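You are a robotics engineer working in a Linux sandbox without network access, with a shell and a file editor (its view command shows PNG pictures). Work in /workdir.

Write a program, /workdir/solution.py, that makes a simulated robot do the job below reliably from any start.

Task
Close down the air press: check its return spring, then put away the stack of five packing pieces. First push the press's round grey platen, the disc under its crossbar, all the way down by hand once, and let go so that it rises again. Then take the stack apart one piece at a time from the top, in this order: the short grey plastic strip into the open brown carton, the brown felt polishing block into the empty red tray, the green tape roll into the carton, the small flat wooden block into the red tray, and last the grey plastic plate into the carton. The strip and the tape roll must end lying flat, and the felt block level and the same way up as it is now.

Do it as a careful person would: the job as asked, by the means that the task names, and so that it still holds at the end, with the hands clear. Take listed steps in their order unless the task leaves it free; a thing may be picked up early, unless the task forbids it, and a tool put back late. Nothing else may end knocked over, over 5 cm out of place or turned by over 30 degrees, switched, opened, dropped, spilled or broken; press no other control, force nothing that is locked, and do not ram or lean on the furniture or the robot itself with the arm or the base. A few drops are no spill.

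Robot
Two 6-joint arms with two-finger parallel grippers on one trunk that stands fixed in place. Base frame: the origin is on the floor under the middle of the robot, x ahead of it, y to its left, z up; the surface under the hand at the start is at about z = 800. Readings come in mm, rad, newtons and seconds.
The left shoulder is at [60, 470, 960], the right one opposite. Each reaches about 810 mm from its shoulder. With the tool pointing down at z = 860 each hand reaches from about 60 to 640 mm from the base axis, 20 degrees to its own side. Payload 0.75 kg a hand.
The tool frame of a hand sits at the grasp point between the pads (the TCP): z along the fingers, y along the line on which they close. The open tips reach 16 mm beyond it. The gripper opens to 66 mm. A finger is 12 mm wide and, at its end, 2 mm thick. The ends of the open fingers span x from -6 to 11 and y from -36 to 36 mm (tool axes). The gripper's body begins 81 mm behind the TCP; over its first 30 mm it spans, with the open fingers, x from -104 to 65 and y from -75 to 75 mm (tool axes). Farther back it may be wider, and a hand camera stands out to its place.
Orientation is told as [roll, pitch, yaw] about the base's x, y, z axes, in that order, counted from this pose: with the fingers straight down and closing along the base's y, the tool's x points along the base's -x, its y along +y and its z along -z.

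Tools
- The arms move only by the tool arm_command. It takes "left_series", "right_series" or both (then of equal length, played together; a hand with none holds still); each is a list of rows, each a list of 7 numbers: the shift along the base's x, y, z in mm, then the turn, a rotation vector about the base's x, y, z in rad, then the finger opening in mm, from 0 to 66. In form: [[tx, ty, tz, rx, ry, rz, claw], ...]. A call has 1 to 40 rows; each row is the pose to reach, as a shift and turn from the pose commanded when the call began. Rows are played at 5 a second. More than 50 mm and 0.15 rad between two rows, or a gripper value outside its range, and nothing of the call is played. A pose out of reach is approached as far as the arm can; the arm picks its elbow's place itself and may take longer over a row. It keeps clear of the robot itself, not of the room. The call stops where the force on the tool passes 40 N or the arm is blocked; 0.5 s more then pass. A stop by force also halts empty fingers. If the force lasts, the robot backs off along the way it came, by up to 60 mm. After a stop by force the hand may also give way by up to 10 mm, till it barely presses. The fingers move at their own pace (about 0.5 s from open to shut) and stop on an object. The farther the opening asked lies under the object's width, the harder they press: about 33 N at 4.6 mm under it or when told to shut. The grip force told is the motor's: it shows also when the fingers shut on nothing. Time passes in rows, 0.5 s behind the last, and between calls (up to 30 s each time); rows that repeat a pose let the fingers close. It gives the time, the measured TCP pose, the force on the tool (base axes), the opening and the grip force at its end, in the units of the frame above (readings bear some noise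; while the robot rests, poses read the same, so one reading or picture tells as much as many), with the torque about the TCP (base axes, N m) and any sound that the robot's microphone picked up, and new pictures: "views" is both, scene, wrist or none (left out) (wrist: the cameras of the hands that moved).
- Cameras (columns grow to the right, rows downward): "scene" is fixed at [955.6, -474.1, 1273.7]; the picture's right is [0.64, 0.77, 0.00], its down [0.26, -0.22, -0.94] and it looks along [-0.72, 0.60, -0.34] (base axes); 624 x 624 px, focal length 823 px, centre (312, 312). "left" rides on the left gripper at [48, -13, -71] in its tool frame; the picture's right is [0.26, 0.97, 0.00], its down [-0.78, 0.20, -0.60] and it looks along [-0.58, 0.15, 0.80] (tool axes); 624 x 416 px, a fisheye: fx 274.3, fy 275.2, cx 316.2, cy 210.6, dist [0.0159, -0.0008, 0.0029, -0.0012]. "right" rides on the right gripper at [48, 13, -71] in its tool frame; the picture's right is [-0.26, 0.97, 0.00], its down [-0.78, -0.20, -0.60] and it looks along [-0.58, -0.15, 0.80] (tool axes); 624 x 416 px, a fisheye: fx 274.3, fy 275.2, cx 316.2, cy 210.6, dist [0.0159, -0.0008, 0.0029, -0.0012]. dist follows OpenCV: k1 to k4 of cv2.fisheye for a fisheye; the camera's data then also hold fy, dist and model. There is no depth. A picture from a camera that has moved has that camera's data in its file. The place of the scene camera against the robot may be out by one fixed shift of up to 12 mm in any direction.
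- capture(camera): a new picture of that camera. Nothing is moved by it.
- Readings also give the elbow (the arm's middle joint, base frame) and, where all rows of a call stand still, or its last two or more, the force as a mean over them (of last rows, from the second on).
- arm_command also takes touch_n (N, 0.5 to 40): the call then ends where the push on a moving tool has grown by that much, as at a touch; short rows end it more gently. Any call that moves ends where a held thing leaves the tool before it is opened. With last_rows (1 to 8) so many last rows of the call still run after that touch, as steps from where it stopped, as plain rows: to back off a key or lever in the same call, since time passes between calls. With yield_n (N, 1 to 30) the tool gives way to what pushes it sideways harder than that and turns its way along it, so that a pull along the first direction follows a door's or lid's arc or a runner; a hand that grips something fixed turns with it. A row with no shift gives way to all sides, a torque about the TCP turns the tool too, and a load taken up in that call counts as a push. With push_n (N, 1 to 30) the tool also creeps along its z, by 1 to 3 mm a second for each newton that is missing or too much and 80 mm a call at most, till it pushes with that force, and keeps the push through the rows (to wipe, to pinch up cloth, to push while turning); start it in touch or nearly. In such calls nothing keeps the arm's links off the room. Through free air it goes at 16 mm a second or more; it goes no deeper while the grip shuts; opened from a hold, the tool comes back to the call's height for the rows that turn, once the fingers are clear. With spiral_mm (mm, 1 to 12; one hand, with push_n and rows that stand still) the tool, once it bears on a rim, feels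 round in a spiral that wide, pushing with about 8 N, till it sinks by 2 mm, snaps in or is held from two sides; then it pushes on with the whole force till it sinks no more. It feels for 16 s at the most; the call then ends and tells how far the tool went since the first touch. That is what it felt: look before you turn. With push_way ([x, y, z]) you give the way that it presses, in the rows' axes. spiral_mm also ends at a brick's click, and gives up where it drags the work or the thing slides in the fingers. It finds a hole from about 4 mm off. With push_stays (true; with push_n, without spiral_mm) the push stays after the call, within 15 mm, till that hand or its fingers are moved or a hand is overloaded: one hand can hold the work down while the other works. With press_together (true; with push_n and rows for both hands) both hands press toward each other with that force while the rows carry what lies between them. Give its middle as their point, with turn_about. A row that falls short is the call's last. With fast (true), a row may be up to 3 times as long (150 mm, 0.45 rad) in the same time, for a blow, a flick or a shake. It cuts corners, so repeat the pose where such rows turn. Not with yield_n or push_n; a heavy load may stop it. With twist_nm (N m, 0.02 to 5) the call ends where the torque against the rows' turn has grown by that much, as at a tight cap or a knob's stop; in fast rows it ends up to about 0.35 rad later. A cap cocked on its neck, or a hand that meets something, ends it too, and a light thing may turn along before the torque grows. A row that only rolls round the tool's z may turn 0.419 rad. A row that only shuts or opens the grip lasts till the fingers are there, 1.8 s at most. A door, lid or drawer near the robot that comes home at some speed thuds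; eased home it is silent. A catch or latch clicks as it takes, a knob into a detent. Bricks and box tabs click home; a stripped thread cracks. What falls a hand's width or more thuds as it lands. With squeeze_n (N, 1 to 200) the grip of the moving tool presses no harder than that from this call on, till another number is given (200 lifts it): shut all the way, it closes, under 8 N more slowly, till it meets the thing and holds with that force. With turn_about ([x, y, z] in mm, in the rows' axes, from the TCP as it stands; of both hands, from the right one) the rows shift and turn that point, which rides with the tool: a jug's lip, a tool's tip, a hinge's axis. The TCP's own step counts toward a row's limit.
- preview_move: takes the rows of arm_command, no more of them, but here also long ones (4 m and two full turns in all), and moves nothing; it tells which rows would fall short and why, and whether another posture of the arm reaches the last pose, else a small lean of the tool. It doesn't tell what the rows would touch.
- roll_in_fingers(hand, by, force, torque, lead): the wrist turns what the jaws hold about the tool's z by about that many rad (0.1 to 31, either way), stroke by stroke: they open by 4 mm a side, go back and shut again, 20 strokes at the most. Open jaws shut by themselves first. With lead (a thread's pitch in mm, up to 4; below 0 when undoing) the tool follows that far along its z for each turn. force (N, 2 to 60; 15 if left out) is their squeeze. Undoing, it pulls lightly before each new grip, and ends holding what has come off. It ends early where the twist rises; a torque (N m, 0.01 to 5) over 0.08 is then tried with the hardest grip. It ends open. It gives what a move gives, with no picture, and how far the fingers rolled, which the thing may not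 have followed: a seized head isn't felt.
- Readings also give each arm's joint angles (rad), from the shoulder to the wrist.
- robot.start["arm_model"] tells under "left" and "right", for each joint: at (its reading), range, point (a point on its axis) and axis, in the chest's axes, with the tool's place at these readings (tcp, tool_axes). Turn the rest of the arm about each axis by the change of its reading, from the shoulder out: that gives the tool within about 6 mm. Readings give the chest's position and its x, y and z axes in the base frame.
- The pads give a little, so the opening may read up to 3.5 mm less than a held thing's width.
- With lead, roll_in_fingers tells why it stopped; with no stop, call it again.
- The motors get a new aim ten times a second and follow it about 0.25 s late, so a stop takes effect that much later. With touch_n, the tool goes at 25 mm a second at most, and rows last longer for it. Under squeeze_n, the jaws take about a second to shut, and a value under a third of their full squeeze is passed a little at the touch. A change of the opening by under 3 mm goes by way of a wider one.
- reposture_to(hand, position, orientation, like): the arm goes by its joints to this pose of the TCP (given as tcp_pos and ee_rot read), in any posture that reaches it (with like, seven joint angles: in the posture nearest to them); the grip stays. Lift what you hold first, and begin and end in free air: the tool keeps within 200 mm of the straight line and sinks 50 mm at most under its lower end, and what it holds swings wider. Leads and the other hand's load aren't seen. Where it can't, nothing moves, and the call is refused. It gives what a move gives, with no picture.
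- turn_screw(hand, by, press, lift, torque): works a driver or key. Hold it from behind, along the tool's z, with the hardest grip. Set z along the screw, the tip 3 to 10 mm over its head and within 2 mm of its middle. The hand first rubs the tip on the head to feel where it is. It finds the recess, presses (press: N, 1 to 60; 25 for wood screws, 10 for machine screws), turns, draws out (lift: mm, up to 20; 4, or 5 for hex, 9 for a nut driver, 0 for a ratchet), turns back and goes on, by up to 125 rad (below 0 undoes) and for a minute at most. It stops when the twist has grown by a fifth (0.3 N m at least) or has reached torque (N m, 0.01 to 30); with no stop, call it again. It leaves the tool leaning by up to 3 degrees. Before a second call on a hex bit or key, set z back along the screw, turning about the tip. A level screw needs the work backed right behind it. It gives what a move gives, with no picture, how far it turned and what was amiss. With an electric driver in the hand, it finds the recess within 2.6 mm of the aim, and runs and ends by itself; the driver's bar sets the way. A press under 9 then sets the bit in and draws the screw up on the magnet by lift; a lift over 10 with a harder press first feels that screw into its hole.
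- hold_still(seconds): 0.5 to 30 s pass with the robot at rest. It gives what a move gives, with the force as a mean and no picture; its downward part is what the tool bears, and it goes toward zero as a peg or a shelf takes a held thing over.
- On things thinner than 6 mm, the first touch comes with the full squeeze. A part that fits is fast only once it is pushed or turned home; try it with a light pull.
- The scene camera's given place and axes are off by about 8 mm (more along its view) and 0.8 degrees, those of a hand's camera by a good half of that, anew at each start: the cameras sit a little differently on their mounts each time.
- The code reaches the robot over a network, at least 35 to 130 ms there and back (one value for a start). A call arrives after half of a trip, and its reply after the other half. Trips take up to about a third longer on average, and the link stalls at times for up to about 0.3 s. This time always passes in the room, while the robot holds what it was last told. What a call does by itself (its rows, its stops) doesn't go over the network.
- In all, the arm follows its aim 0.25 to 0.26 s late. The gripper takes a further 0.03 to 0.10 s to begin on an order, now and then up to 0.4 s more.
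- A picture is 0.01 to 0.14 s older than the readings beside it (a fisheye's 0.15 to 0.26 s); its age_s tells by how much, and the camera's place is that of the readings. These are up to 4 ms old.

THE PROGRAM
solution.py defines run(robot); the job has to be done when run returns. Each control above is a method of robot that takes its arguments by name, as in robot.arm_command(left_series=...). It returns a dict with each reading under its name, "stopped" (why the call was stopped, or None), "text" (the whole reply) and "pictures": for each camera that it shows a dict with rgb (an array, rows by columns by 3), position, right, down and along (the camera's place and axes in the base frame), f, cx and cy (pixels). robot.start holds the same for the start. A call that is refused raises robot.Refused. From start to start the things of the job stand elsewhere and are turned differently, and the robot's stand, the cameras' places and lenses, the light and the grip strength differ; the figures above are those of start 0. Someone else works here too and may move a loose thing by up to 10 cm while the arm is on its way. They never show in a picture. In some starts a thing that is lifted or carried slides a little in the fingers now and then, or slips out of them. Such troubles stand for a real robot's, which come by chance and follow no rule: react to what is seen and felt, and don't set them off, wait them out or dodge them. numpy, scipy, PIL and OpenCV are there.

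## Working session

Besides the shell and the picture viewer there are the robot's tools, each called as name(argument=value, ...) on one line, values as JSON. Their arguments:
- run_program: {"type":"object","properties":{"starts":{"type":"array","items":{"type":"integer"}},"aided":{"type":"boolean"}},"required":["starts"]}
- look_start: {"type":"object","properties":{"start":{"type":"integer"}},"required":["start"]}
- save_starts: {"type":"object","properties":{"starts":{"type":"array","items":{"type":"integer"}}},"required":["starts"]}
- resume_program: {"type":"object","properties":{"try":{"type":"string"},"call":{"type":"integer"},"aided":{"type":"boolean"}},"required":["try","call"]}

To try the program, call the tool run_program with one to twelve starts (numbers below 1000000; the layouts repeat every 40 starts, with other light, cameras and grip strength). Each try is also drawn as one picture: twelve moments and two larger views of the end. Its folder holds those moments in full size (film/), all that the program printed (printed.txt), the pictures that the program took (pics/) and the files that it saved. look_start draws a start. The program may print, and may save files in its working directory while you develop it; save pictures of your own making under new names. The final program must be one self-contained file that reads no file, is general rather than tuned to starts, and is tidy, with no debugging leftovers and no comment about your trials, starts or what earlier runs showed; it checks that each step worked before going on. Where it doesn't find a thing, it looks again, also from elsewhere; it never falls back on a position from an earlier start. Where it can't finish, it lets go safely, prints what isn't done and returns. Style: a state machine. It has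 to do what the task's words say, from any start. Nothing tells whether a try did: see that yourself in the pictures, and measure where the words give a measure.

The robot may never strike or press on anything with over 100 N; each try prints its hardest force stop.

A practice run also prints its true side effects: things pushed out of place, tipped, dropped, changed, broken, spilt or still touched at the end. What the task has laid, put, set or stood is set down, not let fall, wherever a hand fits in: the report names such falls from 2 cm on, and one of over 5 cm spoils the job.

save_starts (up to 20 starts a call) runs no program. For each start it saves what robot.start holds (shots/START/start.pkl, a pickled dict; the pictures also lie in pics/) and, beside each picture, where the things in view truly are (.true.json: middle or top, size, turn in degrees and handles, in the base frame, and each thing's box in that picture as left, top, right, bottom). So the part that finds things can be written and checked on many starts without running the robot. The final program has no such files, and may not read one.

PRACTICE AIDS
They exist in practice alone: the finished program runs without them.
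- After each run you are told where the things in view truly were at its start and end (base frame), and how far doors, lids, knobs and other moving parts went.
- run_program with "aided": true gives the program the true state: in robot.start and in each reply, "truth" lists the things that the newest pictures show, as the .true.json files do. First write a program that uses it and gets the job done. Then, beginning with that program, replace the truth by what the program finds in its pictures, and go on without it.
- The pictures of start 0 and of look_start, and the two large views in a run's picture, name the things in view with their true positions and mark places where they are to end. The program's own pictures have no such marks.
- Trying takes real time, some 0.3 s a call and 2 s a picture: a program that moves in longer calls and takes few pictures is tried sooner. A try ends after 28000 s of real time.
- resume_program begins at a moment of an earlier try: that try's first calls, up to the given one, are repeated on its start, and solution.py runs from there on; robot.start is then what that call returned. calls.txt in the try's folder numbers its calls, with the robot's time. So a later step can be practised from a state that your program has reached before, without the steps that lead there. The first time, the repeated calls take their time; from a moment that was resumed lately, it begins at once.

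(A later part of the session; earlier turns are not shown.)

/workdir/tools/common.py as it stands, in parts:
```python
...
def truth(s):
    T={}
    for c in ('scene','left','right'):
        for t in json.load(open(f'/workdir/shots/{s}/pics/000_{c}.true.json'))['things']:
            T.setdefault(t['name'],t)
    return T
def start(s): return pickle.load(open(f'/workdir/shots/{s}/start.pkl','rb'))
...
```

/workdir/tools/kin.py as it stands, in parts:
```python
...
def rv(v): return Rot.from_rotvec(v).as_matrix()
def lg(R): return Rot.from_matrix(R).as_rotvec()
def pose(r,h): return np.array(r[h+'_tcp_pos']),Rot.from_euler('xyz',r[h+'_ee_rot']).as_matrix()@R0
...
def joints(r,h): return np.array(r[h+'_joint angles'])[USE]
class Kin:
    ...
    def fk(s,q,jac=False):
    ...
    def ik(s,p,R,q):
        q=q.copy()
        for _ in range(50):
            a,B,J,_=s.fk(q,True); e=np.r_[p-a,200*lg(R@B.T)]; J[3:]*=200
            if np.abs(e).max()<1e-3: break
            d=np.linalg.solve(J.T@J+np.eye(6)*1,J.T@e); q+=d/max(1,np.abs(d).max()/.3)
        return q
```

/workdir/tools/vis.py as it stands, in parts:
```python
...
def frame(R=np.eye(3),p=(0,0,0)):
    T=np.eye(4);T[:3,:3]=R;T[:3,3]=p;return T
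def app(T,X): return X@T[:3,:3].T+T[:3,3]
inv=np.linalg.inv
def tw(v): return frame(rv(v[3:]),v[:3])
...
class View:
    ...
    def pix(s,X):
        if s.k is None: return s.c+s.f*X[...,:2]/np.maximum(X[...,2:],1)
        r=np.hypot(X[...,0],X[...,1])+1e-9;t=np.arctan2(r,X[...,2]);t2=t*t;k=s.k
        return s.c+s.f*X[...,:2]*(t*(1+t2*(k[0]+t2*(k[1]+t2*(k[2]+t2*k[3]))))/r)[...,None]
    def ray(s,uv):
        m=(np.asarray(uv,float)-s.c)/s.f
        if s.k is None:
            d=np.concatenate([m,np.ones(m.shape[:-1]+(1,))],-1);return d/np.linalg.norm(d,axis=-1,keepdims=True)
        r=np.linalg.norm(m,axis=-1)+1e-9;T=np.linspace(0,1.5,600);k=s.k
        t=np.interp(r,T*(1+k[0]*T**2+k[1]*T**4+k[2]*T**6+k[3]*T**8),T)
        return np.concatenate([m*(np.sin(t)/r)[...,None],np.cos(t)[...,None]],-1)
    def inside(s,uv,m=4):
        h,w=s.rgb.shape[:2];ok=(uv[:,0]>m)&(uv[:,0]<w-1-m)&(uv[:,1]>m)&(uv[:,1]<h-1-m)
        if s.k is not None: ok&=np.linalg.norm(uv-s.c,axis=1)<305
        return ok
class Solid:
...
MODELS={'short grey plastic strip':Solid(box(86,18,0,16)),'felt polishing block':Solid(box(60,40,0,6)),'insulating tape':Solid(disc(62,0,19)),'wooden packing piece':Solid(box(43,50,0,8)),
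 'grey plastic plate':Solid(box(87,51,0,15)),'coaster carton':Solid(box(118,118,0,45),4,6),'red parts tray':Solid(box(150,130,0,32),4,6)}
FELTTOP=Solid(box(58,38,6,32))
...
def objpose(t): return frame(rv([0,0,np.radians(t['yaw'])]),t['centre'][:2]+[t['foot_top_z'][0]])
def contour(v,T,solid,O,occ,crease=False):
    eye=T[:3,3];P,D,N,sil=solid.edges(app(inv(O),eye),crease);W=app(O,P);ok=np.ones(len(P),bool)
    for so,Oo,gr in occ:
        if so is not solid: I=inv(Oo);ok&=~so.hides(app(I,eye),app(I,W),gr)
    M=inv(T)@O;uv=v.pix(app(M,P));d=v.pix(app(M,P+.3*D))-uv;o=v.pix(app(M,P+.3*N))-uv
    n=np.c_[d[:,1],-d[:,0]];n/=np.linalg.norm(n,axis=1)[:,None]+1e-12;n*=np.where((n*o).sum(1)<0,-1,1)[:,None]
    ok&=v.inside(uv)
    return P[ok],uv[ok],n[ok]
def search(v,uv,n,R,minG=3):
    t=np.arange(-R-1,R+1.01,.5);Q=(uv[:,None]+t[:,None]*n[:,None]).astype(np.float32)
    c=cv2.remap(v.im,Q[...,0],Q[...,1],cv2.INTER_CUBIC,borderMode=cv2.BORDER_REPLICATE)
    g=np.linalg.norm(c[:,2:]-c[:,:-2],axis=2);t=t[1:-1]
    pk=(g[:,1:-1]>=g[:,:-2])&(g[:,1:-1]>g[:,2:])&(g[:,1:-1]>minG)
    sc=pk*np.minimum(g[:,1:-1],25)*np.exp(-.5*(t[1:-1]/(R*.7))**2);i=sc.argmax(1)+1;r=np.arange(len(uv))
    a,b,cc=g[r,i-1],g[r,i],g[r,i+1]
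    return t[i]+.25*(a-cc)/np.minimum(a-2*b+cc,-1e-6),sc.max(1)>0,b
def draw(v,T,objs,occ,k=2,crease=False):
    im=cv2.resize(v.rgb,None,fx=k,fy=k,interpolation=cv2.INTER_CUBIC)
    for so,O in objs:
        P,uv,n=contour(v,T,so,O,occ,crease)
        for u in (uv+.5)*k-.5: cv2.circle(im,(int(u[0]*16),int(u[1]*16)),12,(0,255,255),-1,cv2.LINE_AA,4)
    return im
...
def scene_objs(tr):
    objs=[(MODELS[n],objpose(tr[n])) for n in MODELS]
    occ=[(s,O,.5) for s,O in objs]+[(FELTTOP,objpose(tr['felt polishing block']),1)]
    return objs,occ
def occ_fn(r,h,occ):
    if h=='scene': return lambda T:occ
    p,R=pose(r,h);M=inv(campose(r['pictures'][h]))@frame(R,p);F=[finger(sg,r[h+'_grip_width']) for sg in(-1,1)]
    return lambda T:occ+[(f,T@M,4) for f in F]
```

View /workdir/tmp/a.png

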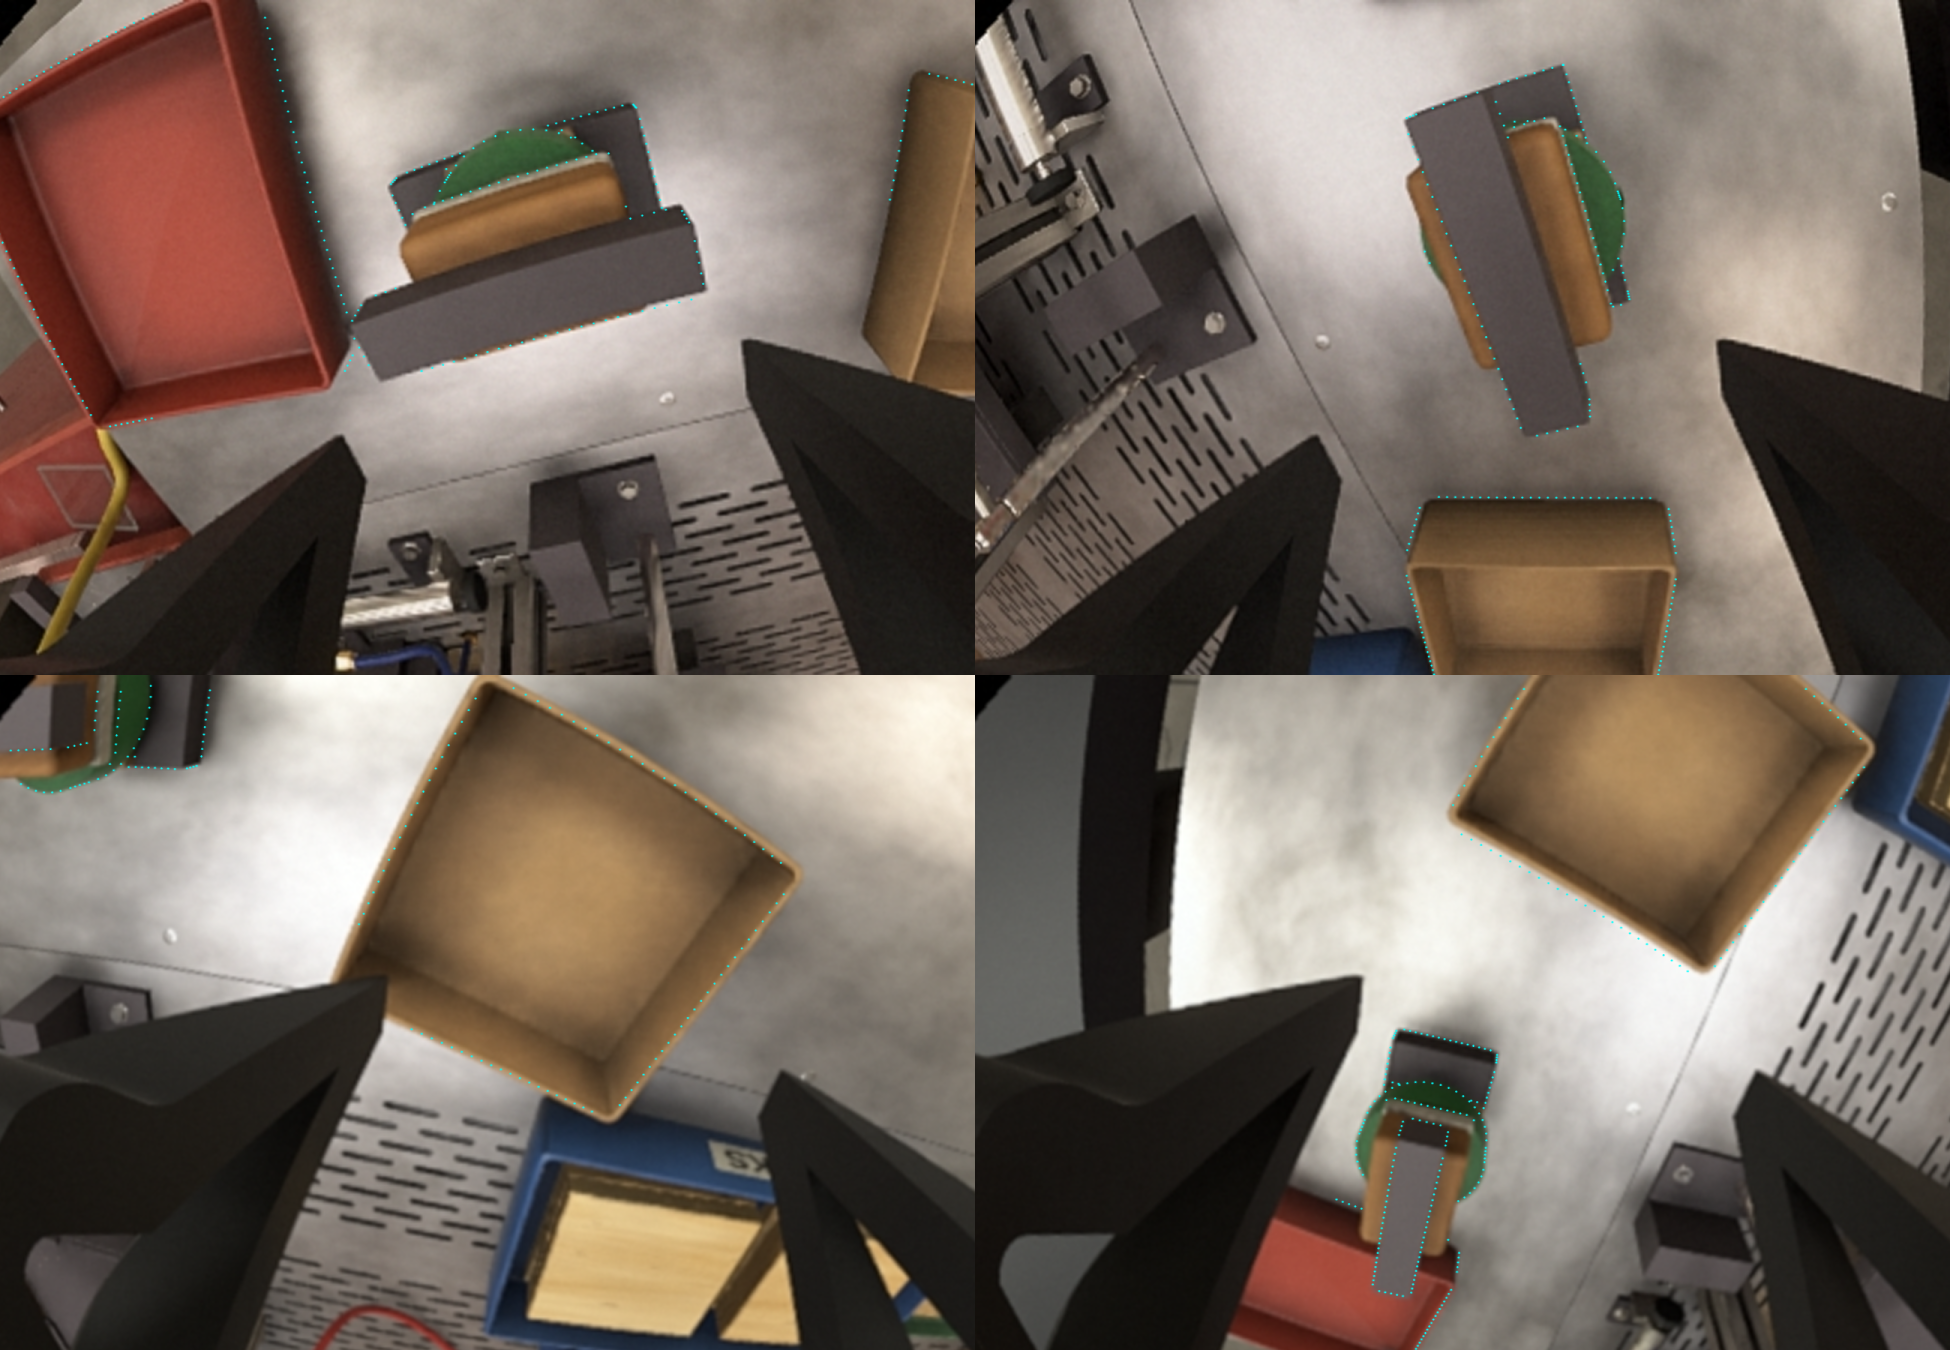

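```bash
cd /workdir; cat > tools/colstat.py <<'E'
import sys; sys.path.insert(0,'/workdir/tools')
from vis import *; from common import *
np.set_printoptions(precision=2,suppress=True,linewidth=200)
C=pickle.load(open('tmp/startcams.pkl','rb'))
def chroma(rgb):
    im=cv2.GaussianBlur(rgb.astype(np.float32),(0,0),.8);l=np.log(im+8)
    c=np.dstack([l[...,0]-l[...,1],l[...,2]-l[...,1]])
    pts=c[(im.min(2)>70)&(im.max(2)<235)][::5];m=np.zeros(2)
    for r in(.2,.12,.08,.05): m=pts[np.linalg.norm(pts-m,axis=1)<r].mean(0)
    return c-m,im.mean(2),m
D={};plot=np.full((1000,1400,3),255,np.uint8)
cols={'short grey plastic strip':(0,0,0),'felt polishing block':(255,0,255),'insulating tape':(0,160,0),'wooden packing piece':(0,200,200),'grey plastic plate':(0,0,255),'coaster carton':(200,150,0),'red parts tray':(255,0,0)}
for s in range(30):
    S=start(s);tr=truth(s);objs,occ=scene_objs(tr);ms=[]
    for h in('scene','right','left'):
        if (s,h) in[(2,'right'),(12,'right'),(14,'right'),(19,'right'),(0,'scene'),(20,'scene')]: continue
        v=View(S['pictures'][h]);T=C[s,h];c,lum,m=chroma(v.rgb);oc=occ_fn(S,h,occ)(T);ms.append(m)
        H,W=lum.shape;uv=np.mgrid[0:W:2,0:H:2].reshape(2,-1).T;uv=uv[v.inside(uv)];X=app(T,v.ray(uv)*3000);dep=[]
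        for so,O,g in oc:
            I=inv(O);eye=app(I,T[:3,3]);Y=app(I,X);a=so.pl[:,:3]@eye+so.pl[:,3]-(g if g>2 else 0);b=(Y-eye)@so.pl[:,:3].T
            with np.errstate(all='ignore'): t=-a/b
            t0=np.where(b<0,t,0).max(1);dep.append(np.where(t0<np.where(b>=0,t,1).min(1),t0,9))
        dep=np.array(dep);lab=np.where(dep.min(0)<9,dep.argmin(0),-1)
        for j,n in enumerate(MODELS):
            M=np.zeros((H//2,W//2),np.uint8);q=uv[lab==(7 if j==1 else j)]//2;M[q[:,1],q[:,0]]=1
            M=cv2.erode(M,np.ones((3,3),np.uint8))>0
            if M.any():
                f=np.c_[c[::2,::2][M],lum[::2,::2][M]];D.setdefault(n,[]).append(f)
                for a,b,_ in f[np.random.permutation(len(f))[:60]]: cv2.circle(plot,(int(600+a*600),int(300-b*600)),1,cols[n],-1)
    if s<10: print(s,np.array(ms).ravel())
for n in D:
    f=np.vstack(D[n]);hue=np.degrees(np.arctan2(f[:,1],f[:,0]))%360;sat=np.hypot(f[:,0],f[:,1]);hue=np.where(hue<90,hue+360,hue)
    print(n,len(f));[print('   ',k,np.percentile(x,[1,5,25,50,75,95,99])) for k,x in(('r',f[:,0]),('b',f[:,1]),('hue',hue-360),('sat',sat),('lum',f[:,2]))]
cv2.imwrite('tmp/a.png',cv2.resize(plot,None,fx=.6,fy=.6,interpolation=cv2.INTER_AREA)[...,::-1])
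E
python3 tools/colstat.py
```

```text
0 [ 0.07 -0.07  0.04 -0.06]
1 [ 0.07 -0.09  0.07 -0.08  0.08 -0.05]
2 [ 0.06 -0.14  0.08 -0.09]
3 [ 0.01 -0.08  0.08 -0.1   0.1  -0.1 ]
4 [ 0.05 -0.12  0.06 -0.07  0.1  -0.1 ]
5 [ 0.03 -0.09  0.07 -0.08  0.07 -0.08]
6 [ 0.01 -0.04  0.01 -0.02 -0.   -0.01]
7 [ 0.07 -0.14  0.06 -0.11  0.08 -0.1 ]
8 [ 0.05 -0.07  0.06 -0.04  0.06 -0.04]
9 [ 0.06 -0.11  0.08 -0.1   0.09 -0.09]
short grey plastic strip 5360
    r [0.02 0.02 0.03 0.05 0.1  0.14 0.16]
    b [-0.03  0.01  0.05  0.07  0.08  0.1   0.11]
    hue [-13.84   4.87  30.26  57.96  65.99  72.44  76.3 ]
    sat [0.05 0.06 0.08 0.09 0.12 0.16 0.18]
    lum [ 27.63  31.45  39.39  84.47 100.82 117.49 121.92]
felt polishing block 5709
    r [0.19 0.24 0.26 0.29 0.32 0.37 0.39]
    b [-0.5  -0.46 -0.4  -0.36 -0.33 -0.27 -0.18]
    hue [-58.4  -56.74 -53.93 -51.33 -48.92 -45.27 -42.35]
    sat [0.27 0.38 0.42 0.46 0.51 0.59 0.63]
    lum [ 28.61  35.12  52.19  71.58 102.49 128.35 145.83]
insulating tape 3392
    r [-0.7  -0.56 -0.52 -0.5  -0.47 -0.41 -0.33]
    b [-0.6  -0.54 -0.46 -0.43 -0.4  -0.33 -0.29]
    hue [-143.66 -142.65 -141.12 -139.84 -137.45 -134.02 -128.59]
    sat [0.45 0.53 0.62 0.66 0.69 0.75 0.9 ]
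    lum [22.45 28.56 35.49 43.25 64.39 82.8  95.24]
grey plastic plate 5056
    r [-0.01  0.    0.02  0.03  0.06  0.11  0.13]
    b [-0.    0.02  0.05  0.07  0.08  0.1   0.13]
    hue [-266.5     4.46   49.82   61.6    73.51   83.46   87.89]
    sat [0.03 0.05 0.06 0.08 0.1  0.13 0.16]
    lum [ 17.41  21.37  30.44  55.51  75.1   94.32 108.09]
coaster carton 101504
    r [0.01 0.16 0.19 0.21 0.24 0.28 0.31]
    b [-0.38 -0.35 -0.3  -0.28 -0.25 -0.2  -0.  ]
    hue [-71.6  -59.35 -55.75 -52.4  -48.93 -44.33 -20.55]
    sat [0.05 0.28 0.32 0.34 0.39 0.45 0.48]
    lum [ 27.87  39.31  60.44  82.83 113.38 149.38 165.61]
red parts tray 102482
    r [0.06 0.36 0.45 0.5  0.63 0.85 0.91]
    b [-0.24 -0.19 -0.09 -0.04 -0.02  0.01  0.03]
    hue [-42.22 -14.15  -8.13  -4.22  -1.89   1.62   4.43]
    sat [0.09 0.36 0.45 0.5  0.64 0.87 0.94]
    lum [ 24.31  35.08  68.52 104.93 123.36 144.42 169.88]
wooden packing piece 11
    r [0.15 0.15 0.17 0.19 0.21 0.23 0.24]
    b [-0.4  -0.39 -0.33 -0.32 -0.28 -0.23 -0.22]
    hue [-64.15 -64.02 -61.78 -56.81 -55.51 -51.93 -51.03]
    sat [0.27 0.28 0.33 0.37 0.4  0.43 0.45]
    lum [24.13 25.07 27.01 34.78 43.37 52.86 53.81]
```

View /workdir/tmp/a.png

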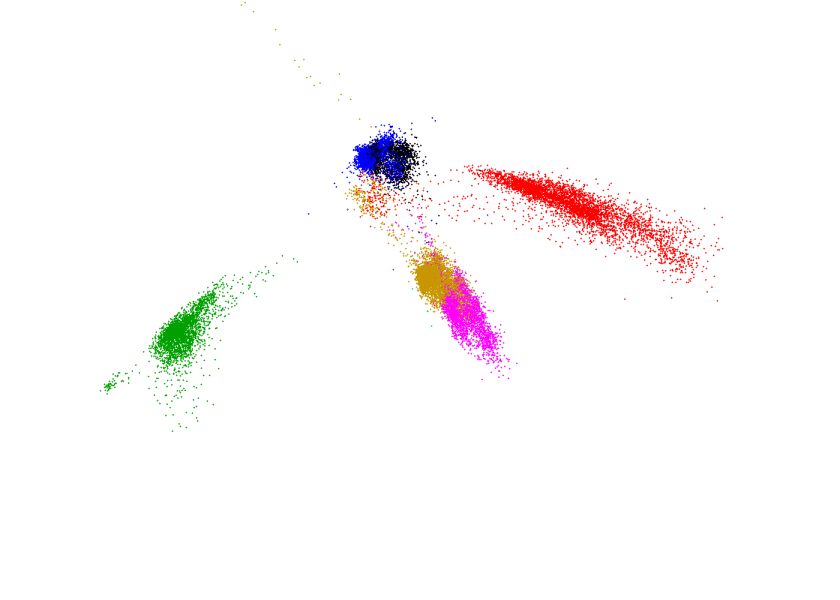

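```bash
cd /workdir; cat > tools/fit_finger.py <<'E'
import sys; sys.path.insert(0,'/workdir/tools')
from vis import *; from common import *
from scipy.sparse import lil_matrix
np.set_printoptions(precision=2,suppress=True,linewidth=200)
L=pickle.load(open('runs/003_start0/log.pkl','rb'))
shots=[];ids={}
def add(r,h,key):
    v=View(r['pictures'][h]);p,R=pose(r,h);shots.append((v,inv(frame(R,p))@v.T,r[h+'_grip_width'],ids.setdefault(key,len(ids))))
for s in range(30):
    S=start(s)
    for h in('right','left'): add(S,h,(s,h))
for i in(2,3,4,2,3,4,9,12,14): add(L[i],'right',(0,'right'))
print(shots[0][1].round(4).tolist(),shots[1][1].round(4).tolist(),[s[2] for s in shots[-9:]])
# corners: tip(x0,x1,y0,y1,z) root(x0,x1,y0,y1)
def lines(a,sg,g):
    tip=lambda i,j:np.array([a[i],sg*(g/2+a[2+j]),a[4]]);root=lambda i,j:np.array([a[5+i],sg*(g/2+a[7+j]),-20])
    return tip,root
def solid(a,sg,g):
    t,r=lines(a,sg,g);return Solid([f(i,j) for f in(t,r) for i in(0,1) for j in(0,1)],1.5,1)
def uvw(a,sg,g,P):
    w=(P[:,2]-a[4])/(-20-a[4]);m=lambda i:a[i]+w*(a[5+i]-a[i]);return np.c_[(P[:,0]-m(0))/(m(1)-m(0)),(sg*P[:,1]-g/2-m(2))/(m(3)-m(2)),w,np.full(len(P),sg)]
def pts(a,g,Q):
    w=Q[:,2];m=lambda i:a[i]+w*(a[5+i]-a[i]);return np.c_[m(0)+Q[:,0]*(m(1)-m(0)),Q[:,3]*(g/2+m(2)+Q[:,1]*(m(3)-m(2))),a[4]+w*(-20-a[4])]
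a=np.array([-5,4,0,2,16,-5,20,0,14.]);X=np.zeros((len(ids),6))
def cont(v,T,g,a):
    o=[]
    for sg in(-1,1):
        P,uv,n=contour(v,T,SOL[sg,g],np.eye(4),[(SOL[-sg,g],np.eye(4),2)]);k=P[:,2]>-19.5;o.append((uvw(a,sg,g,P[k]),uv[k],n[k]))
    return [np.concatenate(z) for z in zip(*o)]
mk=lambda:{(sg,g):solid(a,sg,g) for sg in(-1,1) for g in{s[2] for s in shots}}
SOL=mk()
G=np.mgrid[-8:8.1:1,-8:8.1:1,-8:8.1:1].reshape(3,-1).T
for v,M,g,k in shots[:60]:
    Q,uv,n=cont(v,M,g,a);m=Q[:,2]<.35;P=pts(a,g,Q[m]);n=n[m];U=v.pix((P[None]-M[:3,3]-G[:,None])@M[:3,:3]);l=np.clip(v.im.max(2),35,75)
    sm=lambda U:cv2.remap(l,U[...,0].astype('f4'),U[...,1].astype('f4'),cv2.INTER_LINEAR)
    X[k,:3]=G[(sm(U+3*n)-sm(U-3*n)).mean(1).argmax()]
cam=lambda M,x:frame(rv(x[3:])@M[:3,:3],M[:3,3]+x[:3])
for R in(10,8,5,3,2,2):
    SOL=mk();D=[]
    for v,M,g,k in shots:
        Q,uv,n=cont(v,cam(M,X[k]),g,a);d,ok,gr=search(v,uv,n,R,6);U=uv+d[:,None]*n;q=np.rint(U-3*n).astype(int);ok&=v.im.max(2)[q[:,1].clip(0,415),q[:,0].clip(0,623)]<65;D.append((Q[ok],U[ok],n[ok]))
    def f(z):
        a=z[:9];X=z[9:].reshape(-1,6)
        return np.concatenate([((v.pix(app(inv(cam(M,X[k])),pts(a,g,Q)))-U)*n).sum(1) for (v,M,g,k),(Q,U,n) in zip(shots,D)]+[(X/[3,3,3,.006,.006,.006]).ravel()*.3])
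    sp=lil_matrix((sum(len(d[0]) for d in D)+X.size,9+X.size));o=0
    for (v,M,g,k),d in zip(shots,D): n=len(d[0]);sp[o:o+n,:9]=1;sp[o:o+n,9+6*k:15+6*k]=1;o+=n
    for i in range(X.size): sp[o+i,9+i]=1
    r=least_squares(f,np.r_[a,X.ravel()],jac_sparsity=sp,loss='soft_l1',f_scale=max(R/6,.5),x_scale='jac',max_nfev=15);a=r.x[:9];X=r.x[9:].reshape(-1,6)
    print(R,a,np.median(abs(r.fun)),flush=True)
print(X[::2].mean(0),X[1::2].mean(0),X[:,:3].std(0),np.degrees(X[:,3:].std(0)),abs(X[:,:3]).max(0));print(X[:2]*[1,1,1,57,57,57])
pickle.dump((a,{k:X[i] for k,i in ids.items()}),open('tmp/fingers.pkl','wb'))
SOL=mk();T=[]
for j in(0,1,5,60,61,62):
    v,M,g,k=shots[j];T.append(draw(v,cam(M,X[k]),[(SOL[sg,g],np.eye(4)) for sg in(-1,1)],[],2)[220:640,240:1040])
cv2.imwrite('tmp/a.png',np.vstack([np.hstack(T[i:i+2]) for i in(0,2,4)])[...,::-1])
E
time python3 tools/fit_finger.py
```

```text
[[-0.256, -0.775, -0.5778, 48.6049], [0.9667, -0.2044, -0.154, 11.9798], [0.0013, -0.598, 0.8015, -72.0849], [0.0, 0.0, 0.0, 1.0]] [[0.2552, -0.7749, -0.5783, 47.4951], [0.9669, 0.205, 0.152, -11.8644], [0.0008, -0.5979, 0.8016, -70.6789], [0.0, 0.0, 0.0, 1.0]] [40.1, 20.1, 0.0, 40.1, 20.1, 0.0, 66.0, 66.0, 66.0]
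10 [ -2.83   7.27   0.02  -0.63  16.92 -11.75  16.86   2.45  15.65] 0.3358293005071258
8 [ -1.14   8.97   0.26  -0.38  15.75 -14.45  16.28   3.49  16.62] 0.21049772284057994
5 [ -0.83   9.24   0.31  -0.38  16.63 -14.79  16.36   3.61  17.57] 0.16191143912728
3 [ -0.73   9.37   0.32  -0.37  16.35 -14.31  16.37   3.46  17.38] 0.14428465622993564
2 [ -0.75   9.38   0.36  -0.3   16.24 -13.75  16.54   3.25  16.78] 0.13234456867048047
2 [ -0.78   9.37   0.4   -0.25  16.33 -13.6   16.65   3.2   16.54] 0.13137553677971006
[ 0.05  0.22  2.59  0.   -0.   -0.  ] [-0.09 -0.53  0.11 -0.01  0.   -0.01] [3.81 3.21 4.15] [0.47 0.36 0.88] [ 8.25  9.04 11.05]
[[ 2.85  6.4   6.08  0.8  -0.24  0.82]
 [ 0.19 -3.78 -0.33 -0.36 -0.35  0.34]]
real	0m13.168s
user	0m12.763s
sys	0m0.530s
```

View /workdir/tmp/a.png

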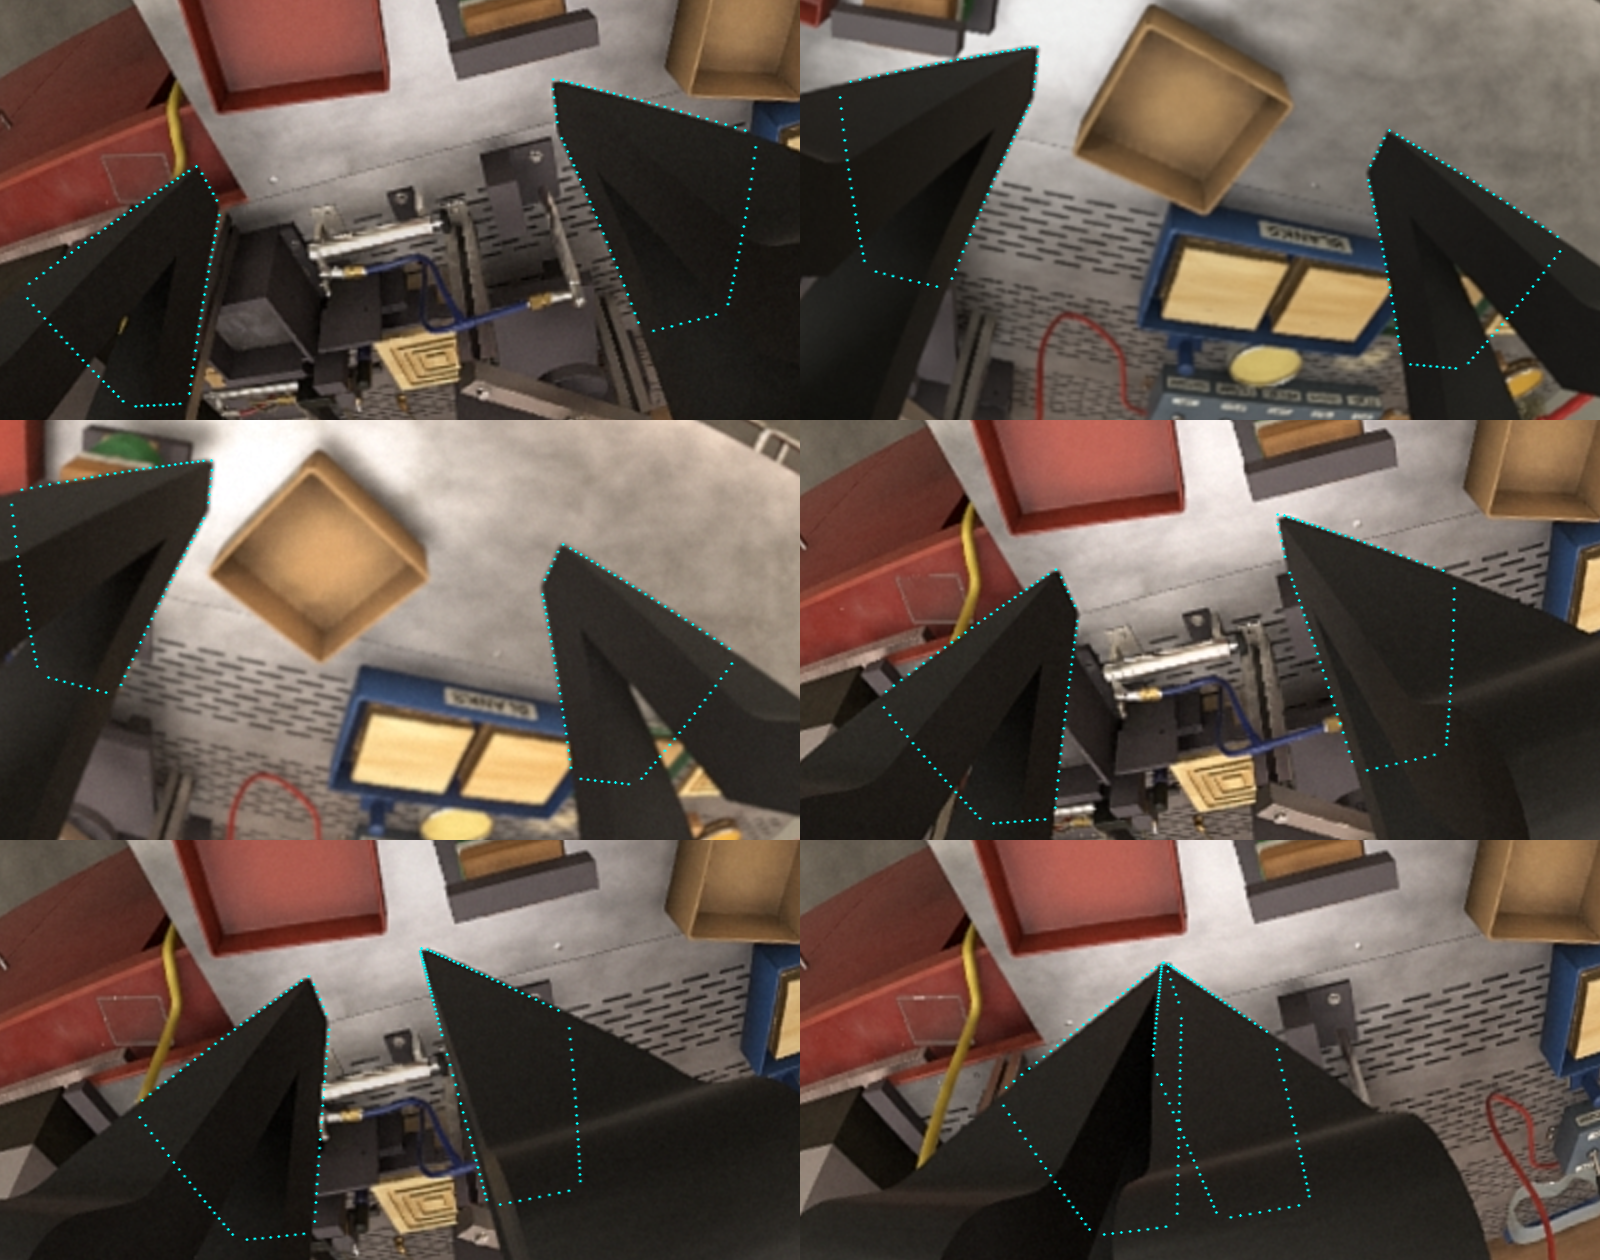

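```bash
cd /workdir; cat >> tools/vis.py <<'E'
def ramp(x,a,b): return np.clip((x-a)/(b-a),0,1)
def classes(v):
    im=v.im;l=np.log(im+8);c=np.dstack([l[...,0]-l[...,1],l[...,2]-l[...,1]])
    pts=c[(im.min(2)>70)&(im.max(2)<235)][::5];m=np.zeros(2)
    for r in(.2,.12,.08,.05): m=pts[np.linalg.norm(pts-m,axis=1)<r].mean(0)
    r,b=(c-m).astype('f4').transpose(2,0,1);hue=np.degrees(np.arctan2(b,r));sat=np.hypot(r,b);lum=im.mean(2)
    v.cls={'red':ramp(abs(hue+3),28,18)*ramp(sat,.15,.33),'brown':ramp(abs(hue+54),26,16)*ramp(sat,.1,.25),'green':ramp(abs(hue+140),40,25)*ramp(sat,.15,.35),
      'grey':ramp(sat,.3,.2)*ramp(lum,150,125)*ramp(b+.6*r,.01,.06)}
    w=im/np.exp([m[0],0,m[1]]).astype('f4');v.op=np.dstack([w.mean(2),2*(w[...,0]-w[...,1]),2*(w[...,2]-w[...,1])])
def csearch(v,uv,n,R,kind):
    t=np.arange(-R-3,R+3.01,.5);Q=(uv[:,None]+t[:,None]*n[:,None]).astype(np.float32)
    c=cv2.remap(v.op,Q[...,0],Q[...,1],cv2.INTER_CUBIC,borderMode=cv2.BORDER_REPLICATE);k=cv2.remap(v.cls[kind],Q[...,0],Q[...,1],cv2.INTER_LINEAR,borderMode=cv2.BORDER_REPLICATE)
    g=np.linalg.norm(c[:,2:]-c[:,:-2],axis=2)[:,4:-4];t=t[5:-5];step=(k[:,1:-11]-k[:,11:-1])
    pk=(g[:,1:-1]>=g[:,:-2])&(g[:,1:-1]>g[:,2:])&(g[:,1:-1]>4)&(step>.3)
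    sc=pk*step*np.minimum(g[:,1:-1],25)*np.exp(-.5*(t[1:-1]/R)**2);i=sc.argmax(1)+1;r=np.arange(len(uv))
    a,b,cc=g[r,i-1],g[r,i],g[r,i+1]
    return t[i]+.25*(a-cc)/np.minimum(a-2*b+cc,-1e-6),sc.max(1)>0,b
KIND={'short grey plastic strip':'grey','felt polishing block':'brown','insulating tape':'green','wooden packing piece':'brown','grey plastic plate':'grey','coaster carton':'brown','red parts tray':'red'}
E
cat > tools/fit_global.py <<'E'
import sys; sys.path.insert(0,'/workdir/tools')
from vis import *; from common import *
np.set_printoptions(precision=2,suppress=True,linewidth=220)
L=pickle.load(open('runs/003_start0/log.pkl','rb'));C=pickle.load(open('tmp/run3cams.pkl','rb'));fa,FX=pickle.load(open('tmp/fingers.pkl','rb'))
tr=truth(0);names=list(MODELS);K={h:Kin(L[0],h) for h in('left','right')}
shots=[]
for (i,h),(T,info) in C.items():
    r=L[i]
    if h=='scene' or len(info['e'])<80: continue
    v=View(r['pictures'][h]);classes(v);p,R=pose(r,h);shots.append(dict(i=i,h=h,v=v,r=r,M=inv(frame(R,p))@v.T,q=K[h].ik(p,R,joints(r,h)),T=T))
mount=lambda M,x:frame(rv(x[3:])@M[:3,:3],M[:3,3]+x[:3])
def objs_of(o): return [(FELTTOP if j==1 else MODELS[n],frame(p=[o[j,0],o[j,1],0])@objpose(tr[n])@tw([0,0,0,0,0,o[j,2]/57.3])) for j,n in enumerate(names)]
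def deform(j,P,sh):
    so=FELTTOP if j==1 else MODELS[names[j]];hi=so.V.max(0);lo=so.V.min(0);w=(P[:,2]-lo[2])/(hi[2]-lo[2]);s=sh[j]
    return P+np.c_[P[:,0]/hi[0]*(s[0]+(1-w)*s[3]),P[:,1]/hi[1]*(s[1]+(1-w)*s[3]),w*s[2]+s[4]]
o=np.zeros((7,3));sh=np.zeros((7,5));bias=0;n=len(shots);X=np.zeros((n,6))
from scipy.sparse import lil_matrix
for R in(8,5,3,2):
    ob=objs_of(o);occ=[(s,O,.5) for s,O in ob]+[(MODELS[names[1]],ob[1][1],1)]
    for s,x in zip(shots,X):
        T=s['T']@tw(x);oc=occ_fn(s['r'],s['h'],occ)(T);s['obs']=[]
        for j,(so,O) in enumerate(ob):
            P,uv,nn=contour(s['v'],T,so,O,oc)
            if len(P)==0: continue
            uv=s['v'].pix(app(inv(T)@O,deform(j,P,sh)));d,ok,g=csearch(s['v'],uv,nn,R,KIND[names[j]])
            if ok.any(): s['obs'].append((j,P[ok],(uv+d[:,None]*nn)[ok],nn[ok]))
    def f(z):
        o=z[:21].reshape(7,3);sh=z[21:56].reshape(7,5);X=z[57:].reshape(-1,6);ob=objs_of(o);E=[]
        for s,x in zip(shots,X):
            I=inv(s['T']@tw(x));E+=[((s['v'].pix(app(I@ob[j][1],deform(j,P,sh)))-U)*N).sum(1)+z[56] for j,P,U,N in s['obs']]
        so=np.full((7,3),.3);so[:5]=.05;ss=np.full((7,5),.15);ss[[1,5,6],:4]=2;ss[[5,6],4]=.01;ss[[5,6],2]=.15
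        return np.concatenate(E+[(o/so).ravel(),(sh/ss).ravel(),(X/[30,30,30,.2,.2,.2]).ravel()])
    z=np.r_[o.ravel(),sh.ravel(),bias,X.ravel()];m=len(f(z));sp=lil_matrix((m,len(z)));sp[:,:57]=1;a=0
    for k,s in enumerate(shots): b=a+sum(len(x[1]) for x in s['obs']);sp[a:b,57+6*k:63+6*k]=1;s['rows']=(a,b);a=b
    for k in range(6*n): sp[m-6*n+k,57+k]=1
    from scipy.optimize._numdiff import approx_derivative
    for it in range(4):
        e=f(z);J=approx_derivative(f,z,method='2-point',abs_step=1e-5,sparsity=sp).toarray();w=np.ones(m);w[:a]=1/(1+(e[:a]/(R/4))**2);z=z-np.linalg.solve(J.T@(J*w[:,None]),J.T@(w*e))
    o=z[:21].reshape(7,3);sh=z[21:56].reshape(7,5);bias=z[56];X=z[57:].reshape(-1,6);print(R,np.median(abs(e)),bias)
for j,nm in enumerate(names): print(nm,o[j],sh[j])
out=[]
for k,s in enumerate(shots):
    a,b=s['rows'];Jk=J[a:b,57+6*k:63+6*k];out.append(dict(i=s['i'],h=s['h'],M=s['M'],q=s['q'],T=s['T']@tw(X[k]),H=Jk.T@(Jk*w[a:b,None])))
pickle.dump(out,open('tmp/run3true.pkl','wb'))
E
time python3 tools/fit_global.py
cat > tools/fit_kin.py <<'E'
import sys; sys.path.insert(0,'/workdir/tools')
from vis import *; from common import *
np.set_printoptions(precision=2,suppress=True,linewidth=220)
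D=pickle.load(open('tmp/run3true.pkl','rb'));fa,FX=pickle.load(open('tmp/fingers.pkl','rb'));S=start(0)
mount=lambda M,x:frame(rv(x[3:])@M[:3,:3],M[:3,3]+x[:3])
for h in('right','left'):
  K=Kin(S,h);sh=[s for s in D if s['h']==h]
  for s in sh:
    p,R,J,P=K.fk(s['q'],True);ms=[(.8,(P[1]+P[2])/2,1),(.75,P[2]*.4+P[4]*.6,2),(.8,P[4]*.55+p*.45,5)]
    s['tg']=np.array([sum(J[3:,j]@np.cross(c-P[j],[0,0,-9.81*m]) for m,c,l in ms if l>=j) for j in range(6)])/1000
    s['W']=np.linalg.cholesky(inv(inv(s['H'])+np.diag([.3,.3,.3,.001,.001,.001])**2)).T
  for name,sg in(('offsets',[.1]*6+[10]*3+[.02]*3+[1e-6]*6+[1e-6]*6),('+sag',[.1]*6+[10]*3+[.02]*3+[.01]*6+[1e-6]*6),('+base',[.1]*6+[10]*3+[.02]*3+[.01]*6+[30]*3+[.05]*3)):
    cam=lambda z,s:frame(p=K.pt[1])@tw(z[18:])@frame(p=-K.pt[1])@frame(*K.fk(s['q']+z[:6]+z[12:18]*s['tg'])[::-1])@mount(s['M'],z[6:12])
    def err(z,s): E=inv(s['T'])@cam(z,s);return np.r_[E[:3,3],lg(E[:3,:3])]
    r=least_squares(lambda z:np.concatenate([s['W']@err(z,s) for s in sh]+[z/sg]),np.zeros(24),x_scale=sg,loss='soft_l1');z=r.x
    print(h,name,'cost',round(r.cost,1),'off deg',np.degrees(z[:6]),'mount',z[6:9],np.degrees(z[9:12]),'sag',z[12:18]*1000,'base',z[18:21],np.degrees(z[21:]))
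  print('fingers',FX[0,h]*[1,1,1,57,57,57])
  for s in sh: e=err(z,s);print('   ',s['i'],s['T'][:3,:3]@e[:3],np.degrees(s['T'][:3,:3]@e[3:]),np.sqrt(np.diag(inv(s['H'])))[:3])
E
python3 tools/fit_kin.py
```

```text
8 0.23013104835280382 0.08542388866111812
5 0.19962607327873977 0.10291599850421827
3 0.17331762547121204 0.02753414982874053
2 0.1571040384693 -0.014819080432037056
short grey plastic strip [ 0.03  0.01 -0.  ] [-0.03 -0.07 -0.14 -0.15 -0.12]
felt polishing block [-0.02  0.01  0.  ] [ 0.58  0.74 -2.94 -1.3   0.11]
insulating tape [-0.01  0.01 -0.  ] [ 0.09 -0.04 -0.02  0.01 -0.11]
wooden packing piece [-0. -0. -0.] [-0. -0. -0. -0.  0.]
grey plastic plate [ 0.   -0.03 -0.01] [-0.08 -0.12 -0.04 -0.07  0.04]
coaster carton [-0.12  0.3  -0.15] [-0.43 -0.24  0.08 -0.59  0.  ]
red parts tray [-0.06 -0.18 -0.34] [-0.2  -0.39 -0.16 -0.63  0.  ]
right offsets cost 208.6 off deg [ 2.07  0.03  0.34 -3.08 -2.68  4.45] mount [4.34 4.56 4.61] [ 0.53 -0.43 -0.37] sag [ 0.  0.  0. -0.  0.  0.] base [-0.  0. -0.] [-0. -0.  0.]
right +sag cost 202.3 off deg [ 2.09 -0.29  0.64 -3.09 -2.72  4.49] mount [4.27 4.39 4.73] [ 0.51 -0.42 -0.38] sag [ -0.     0.63  -1.16 -10.78  10.39   0.02] base [-0.  0. -0.] [-0. -0.  0.]
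right +base cost 104.3 off deg [ 0.79  0.61 -0.29 -3.08 -2.41  2.99] mount [3.72 4.63 3.7 ] [ 0.4  -0.41  0.04] sag [ 0.    0.05 -1.35  4.99  0.24 -0.  ] base [-9.98  3.16 -1.24] [-0.08 -0.28  0.2 ]
fingers [ 2.85  6.4   6.08  0.8  -0.24  0.82]
    0 [ 2.26 -0.47  0.03] [0.06 0.34 0.02] [1.4  1.41 0.85]
    2 [ 1.82 -0.52 -0.17] [0.03 0.3  0.04] [1.94 4.08 1.92]
    3 [ 0.71  1.58 -0.2 ] [-0.27  0.06 -0.04] [2.98 5.3  2.61]
    4 [ 0.24  1.67 -0.49] [-0.29 -0.01 -0.03] [2.98 5.63 2.86]
    5 [-0.5  -0.42 -0.61] [ 0.06 -0.09  0.04] [0.59 0.8  0.52]
    6 [ 0.31 -0.45 -0.12] [0.1  0.07 0.13] [0.36 0.44 0.4 ]
    7 [-0.67  0.29 -0.35] [-0.   -0.05  0.07] [0.27 0.46 0.38]
    8 [-0.24 -0.45  0.39] [0.26 0.02 0.38] [0.44 0.38 0.28]
    9 [ 0.04 -0.13  0.44] [ 0.02  0.01 -0.04] [0.43 0.41 0.26]
    10 [-0.19 -0.14 -0.09] [-0.    0.01 -0.02] [0.35 0.31 0.2 ]
    11 [-0.36  0.3   0.29] [-0.11 -0.07 -0.11] [0.39 0.37 0.28]
    12 [-1.8   0.86 -0.5 ] [-0.18 -0.56 -0.32] [1.8  1.8  0.78]
    13 [ 0.63 -0.3  -0.16] [-0.03  0.05  0.11] [0.57 0.91 0.55]
    14 [-0.82  1.78  0.74] [-0.36 -0.25  0.  ] [0.34 0.54 0.29]
    15 [-0.59  0.19  0.17] [-0.02 -0.08 -0.28] [0.53 0.27 0.18]
    16 [-0.18 -0.34  0.16] [ 0.06 -0.06  0.05] [0.54 0.8  0.18]
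    17 [11.6   1.47  5.88] [ 0.16  2.46 -0.09] [11.77 18.31  2.64]
    18 [1.46 0.15 0.71] [ 0.07  0.3  -0.09] [0.76 0.75 0.31]
    19 [ 0.66 -0.89  0.78] [0.13 0.24 0.06] [0.6  0.79 0.42]
    20 [-0.13 -0.38 -5.2 ] [-0.55  0.64 -0.1 ] [0.64 0.93 0.77]
    21 [-0.97 -1.77  1.67] [ 0.8  -0.62 -0.16] [0.61 0.91 0.76]
    22 [ 5.95 -2.11  0.62] [0.41 1.15 0.02] [2.36 4.36 4.36]
    23 [ 0.04 -0.07  0.01] [-0.02  0.06  0.05] [0.76 1.03 0.85]
    24 [-4.    0.82 -0.4 ] [-0.04 -0.63 -0.27] [1.96 2.89 2.4 ]
    25 [-0.16  0.09  0.29] [-0.06  0.01  0.03] [0.39 0.43 0.4 ]
    27 [ 0.73 -0.8  -0.54] [ 0.08  0.15 -0.04] [1.28 1.17 0.75]
left offsets cost 21.0 off deg [ 0.91  0.69 -1.   -2.35  0.76  1.8 ] mount [-0.42 -2.6  -1.  ] [-0.13 -0.39  0.02] sag [ 0.  0.  0.  0. -0.  0.] base [-0. -0.  0.] [ 0. -0. -0.]
left +sag cost 16.9 off deg [ 0.9   0.46 -0.89 -2.33  0.7   1.8 ] mount [-0.6  -2.82 -1.45] [-0.15 -0.39 -0.  ] sag [  0.     0.55  -0.06  14.5  -15.48   0.  ] base [-0. -0. -0.] [ 0. -0. -0.]
left +base cost 12.2 off deg [ 0.54  0.24 -0.62 -2.18  0.79  1.59] mount [-0.68 -2.77 -1.46] [-0.13 -0.4   0.  ] sag [-0.    0.96 -0.32  0.91 -5.24  0.  ] base [-0.52 -1.76 -2.13] [-0.1  -0.41 -0.14]
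fingers [ 0.19 -3.78 -0.33 -0.36 -0.35  0.34]
    0 [ 2.61 -2.81  1.81] [0.35 0.42 0.1 ] [2.87 4.45 1.14]
    29 [-0.14 -0.11 -0.02] [-0.02  0.07  0.03] [1.38 1.22 0.59]
    30 [-0.11 -0.86  0.3 ] [ 0.14 -0.03  0.13] [0.73 0.69 0.36]
    31 [ 0.83 -0.55  0.66] [0.26 0.35 0.03] [2.54 1.47 0.55]
    32 [-0.19 -0.03  0.4 ] [ 0.04  0.   -0.03] [0.62 0.63 0.29]
    33 [ 0.22  0.57 -0.48] [-0.12  0.03 -0.12] [0.36 0.52 0.33]
    34 [ 0.01 -0.04  0.01] [-0.03 -0.01 -0.09] [0.24 0.27 0.2 ]
    35 [ 0.42  0.76 -1.15] [-0.29  0.04 -0.02] [1.4  1.04 0.44]
    36 [-0.21  1.03 -0.07] [-0.14 -0.1  -0.04] [1.02 0.8  0.27]
    37 [  8.34 -11.78   5.09] [1.88 1.3  0.38] [6.59 9.72 1.76]
real	0m14.394s
user	0m15.396s
sys	0m0.395s
```

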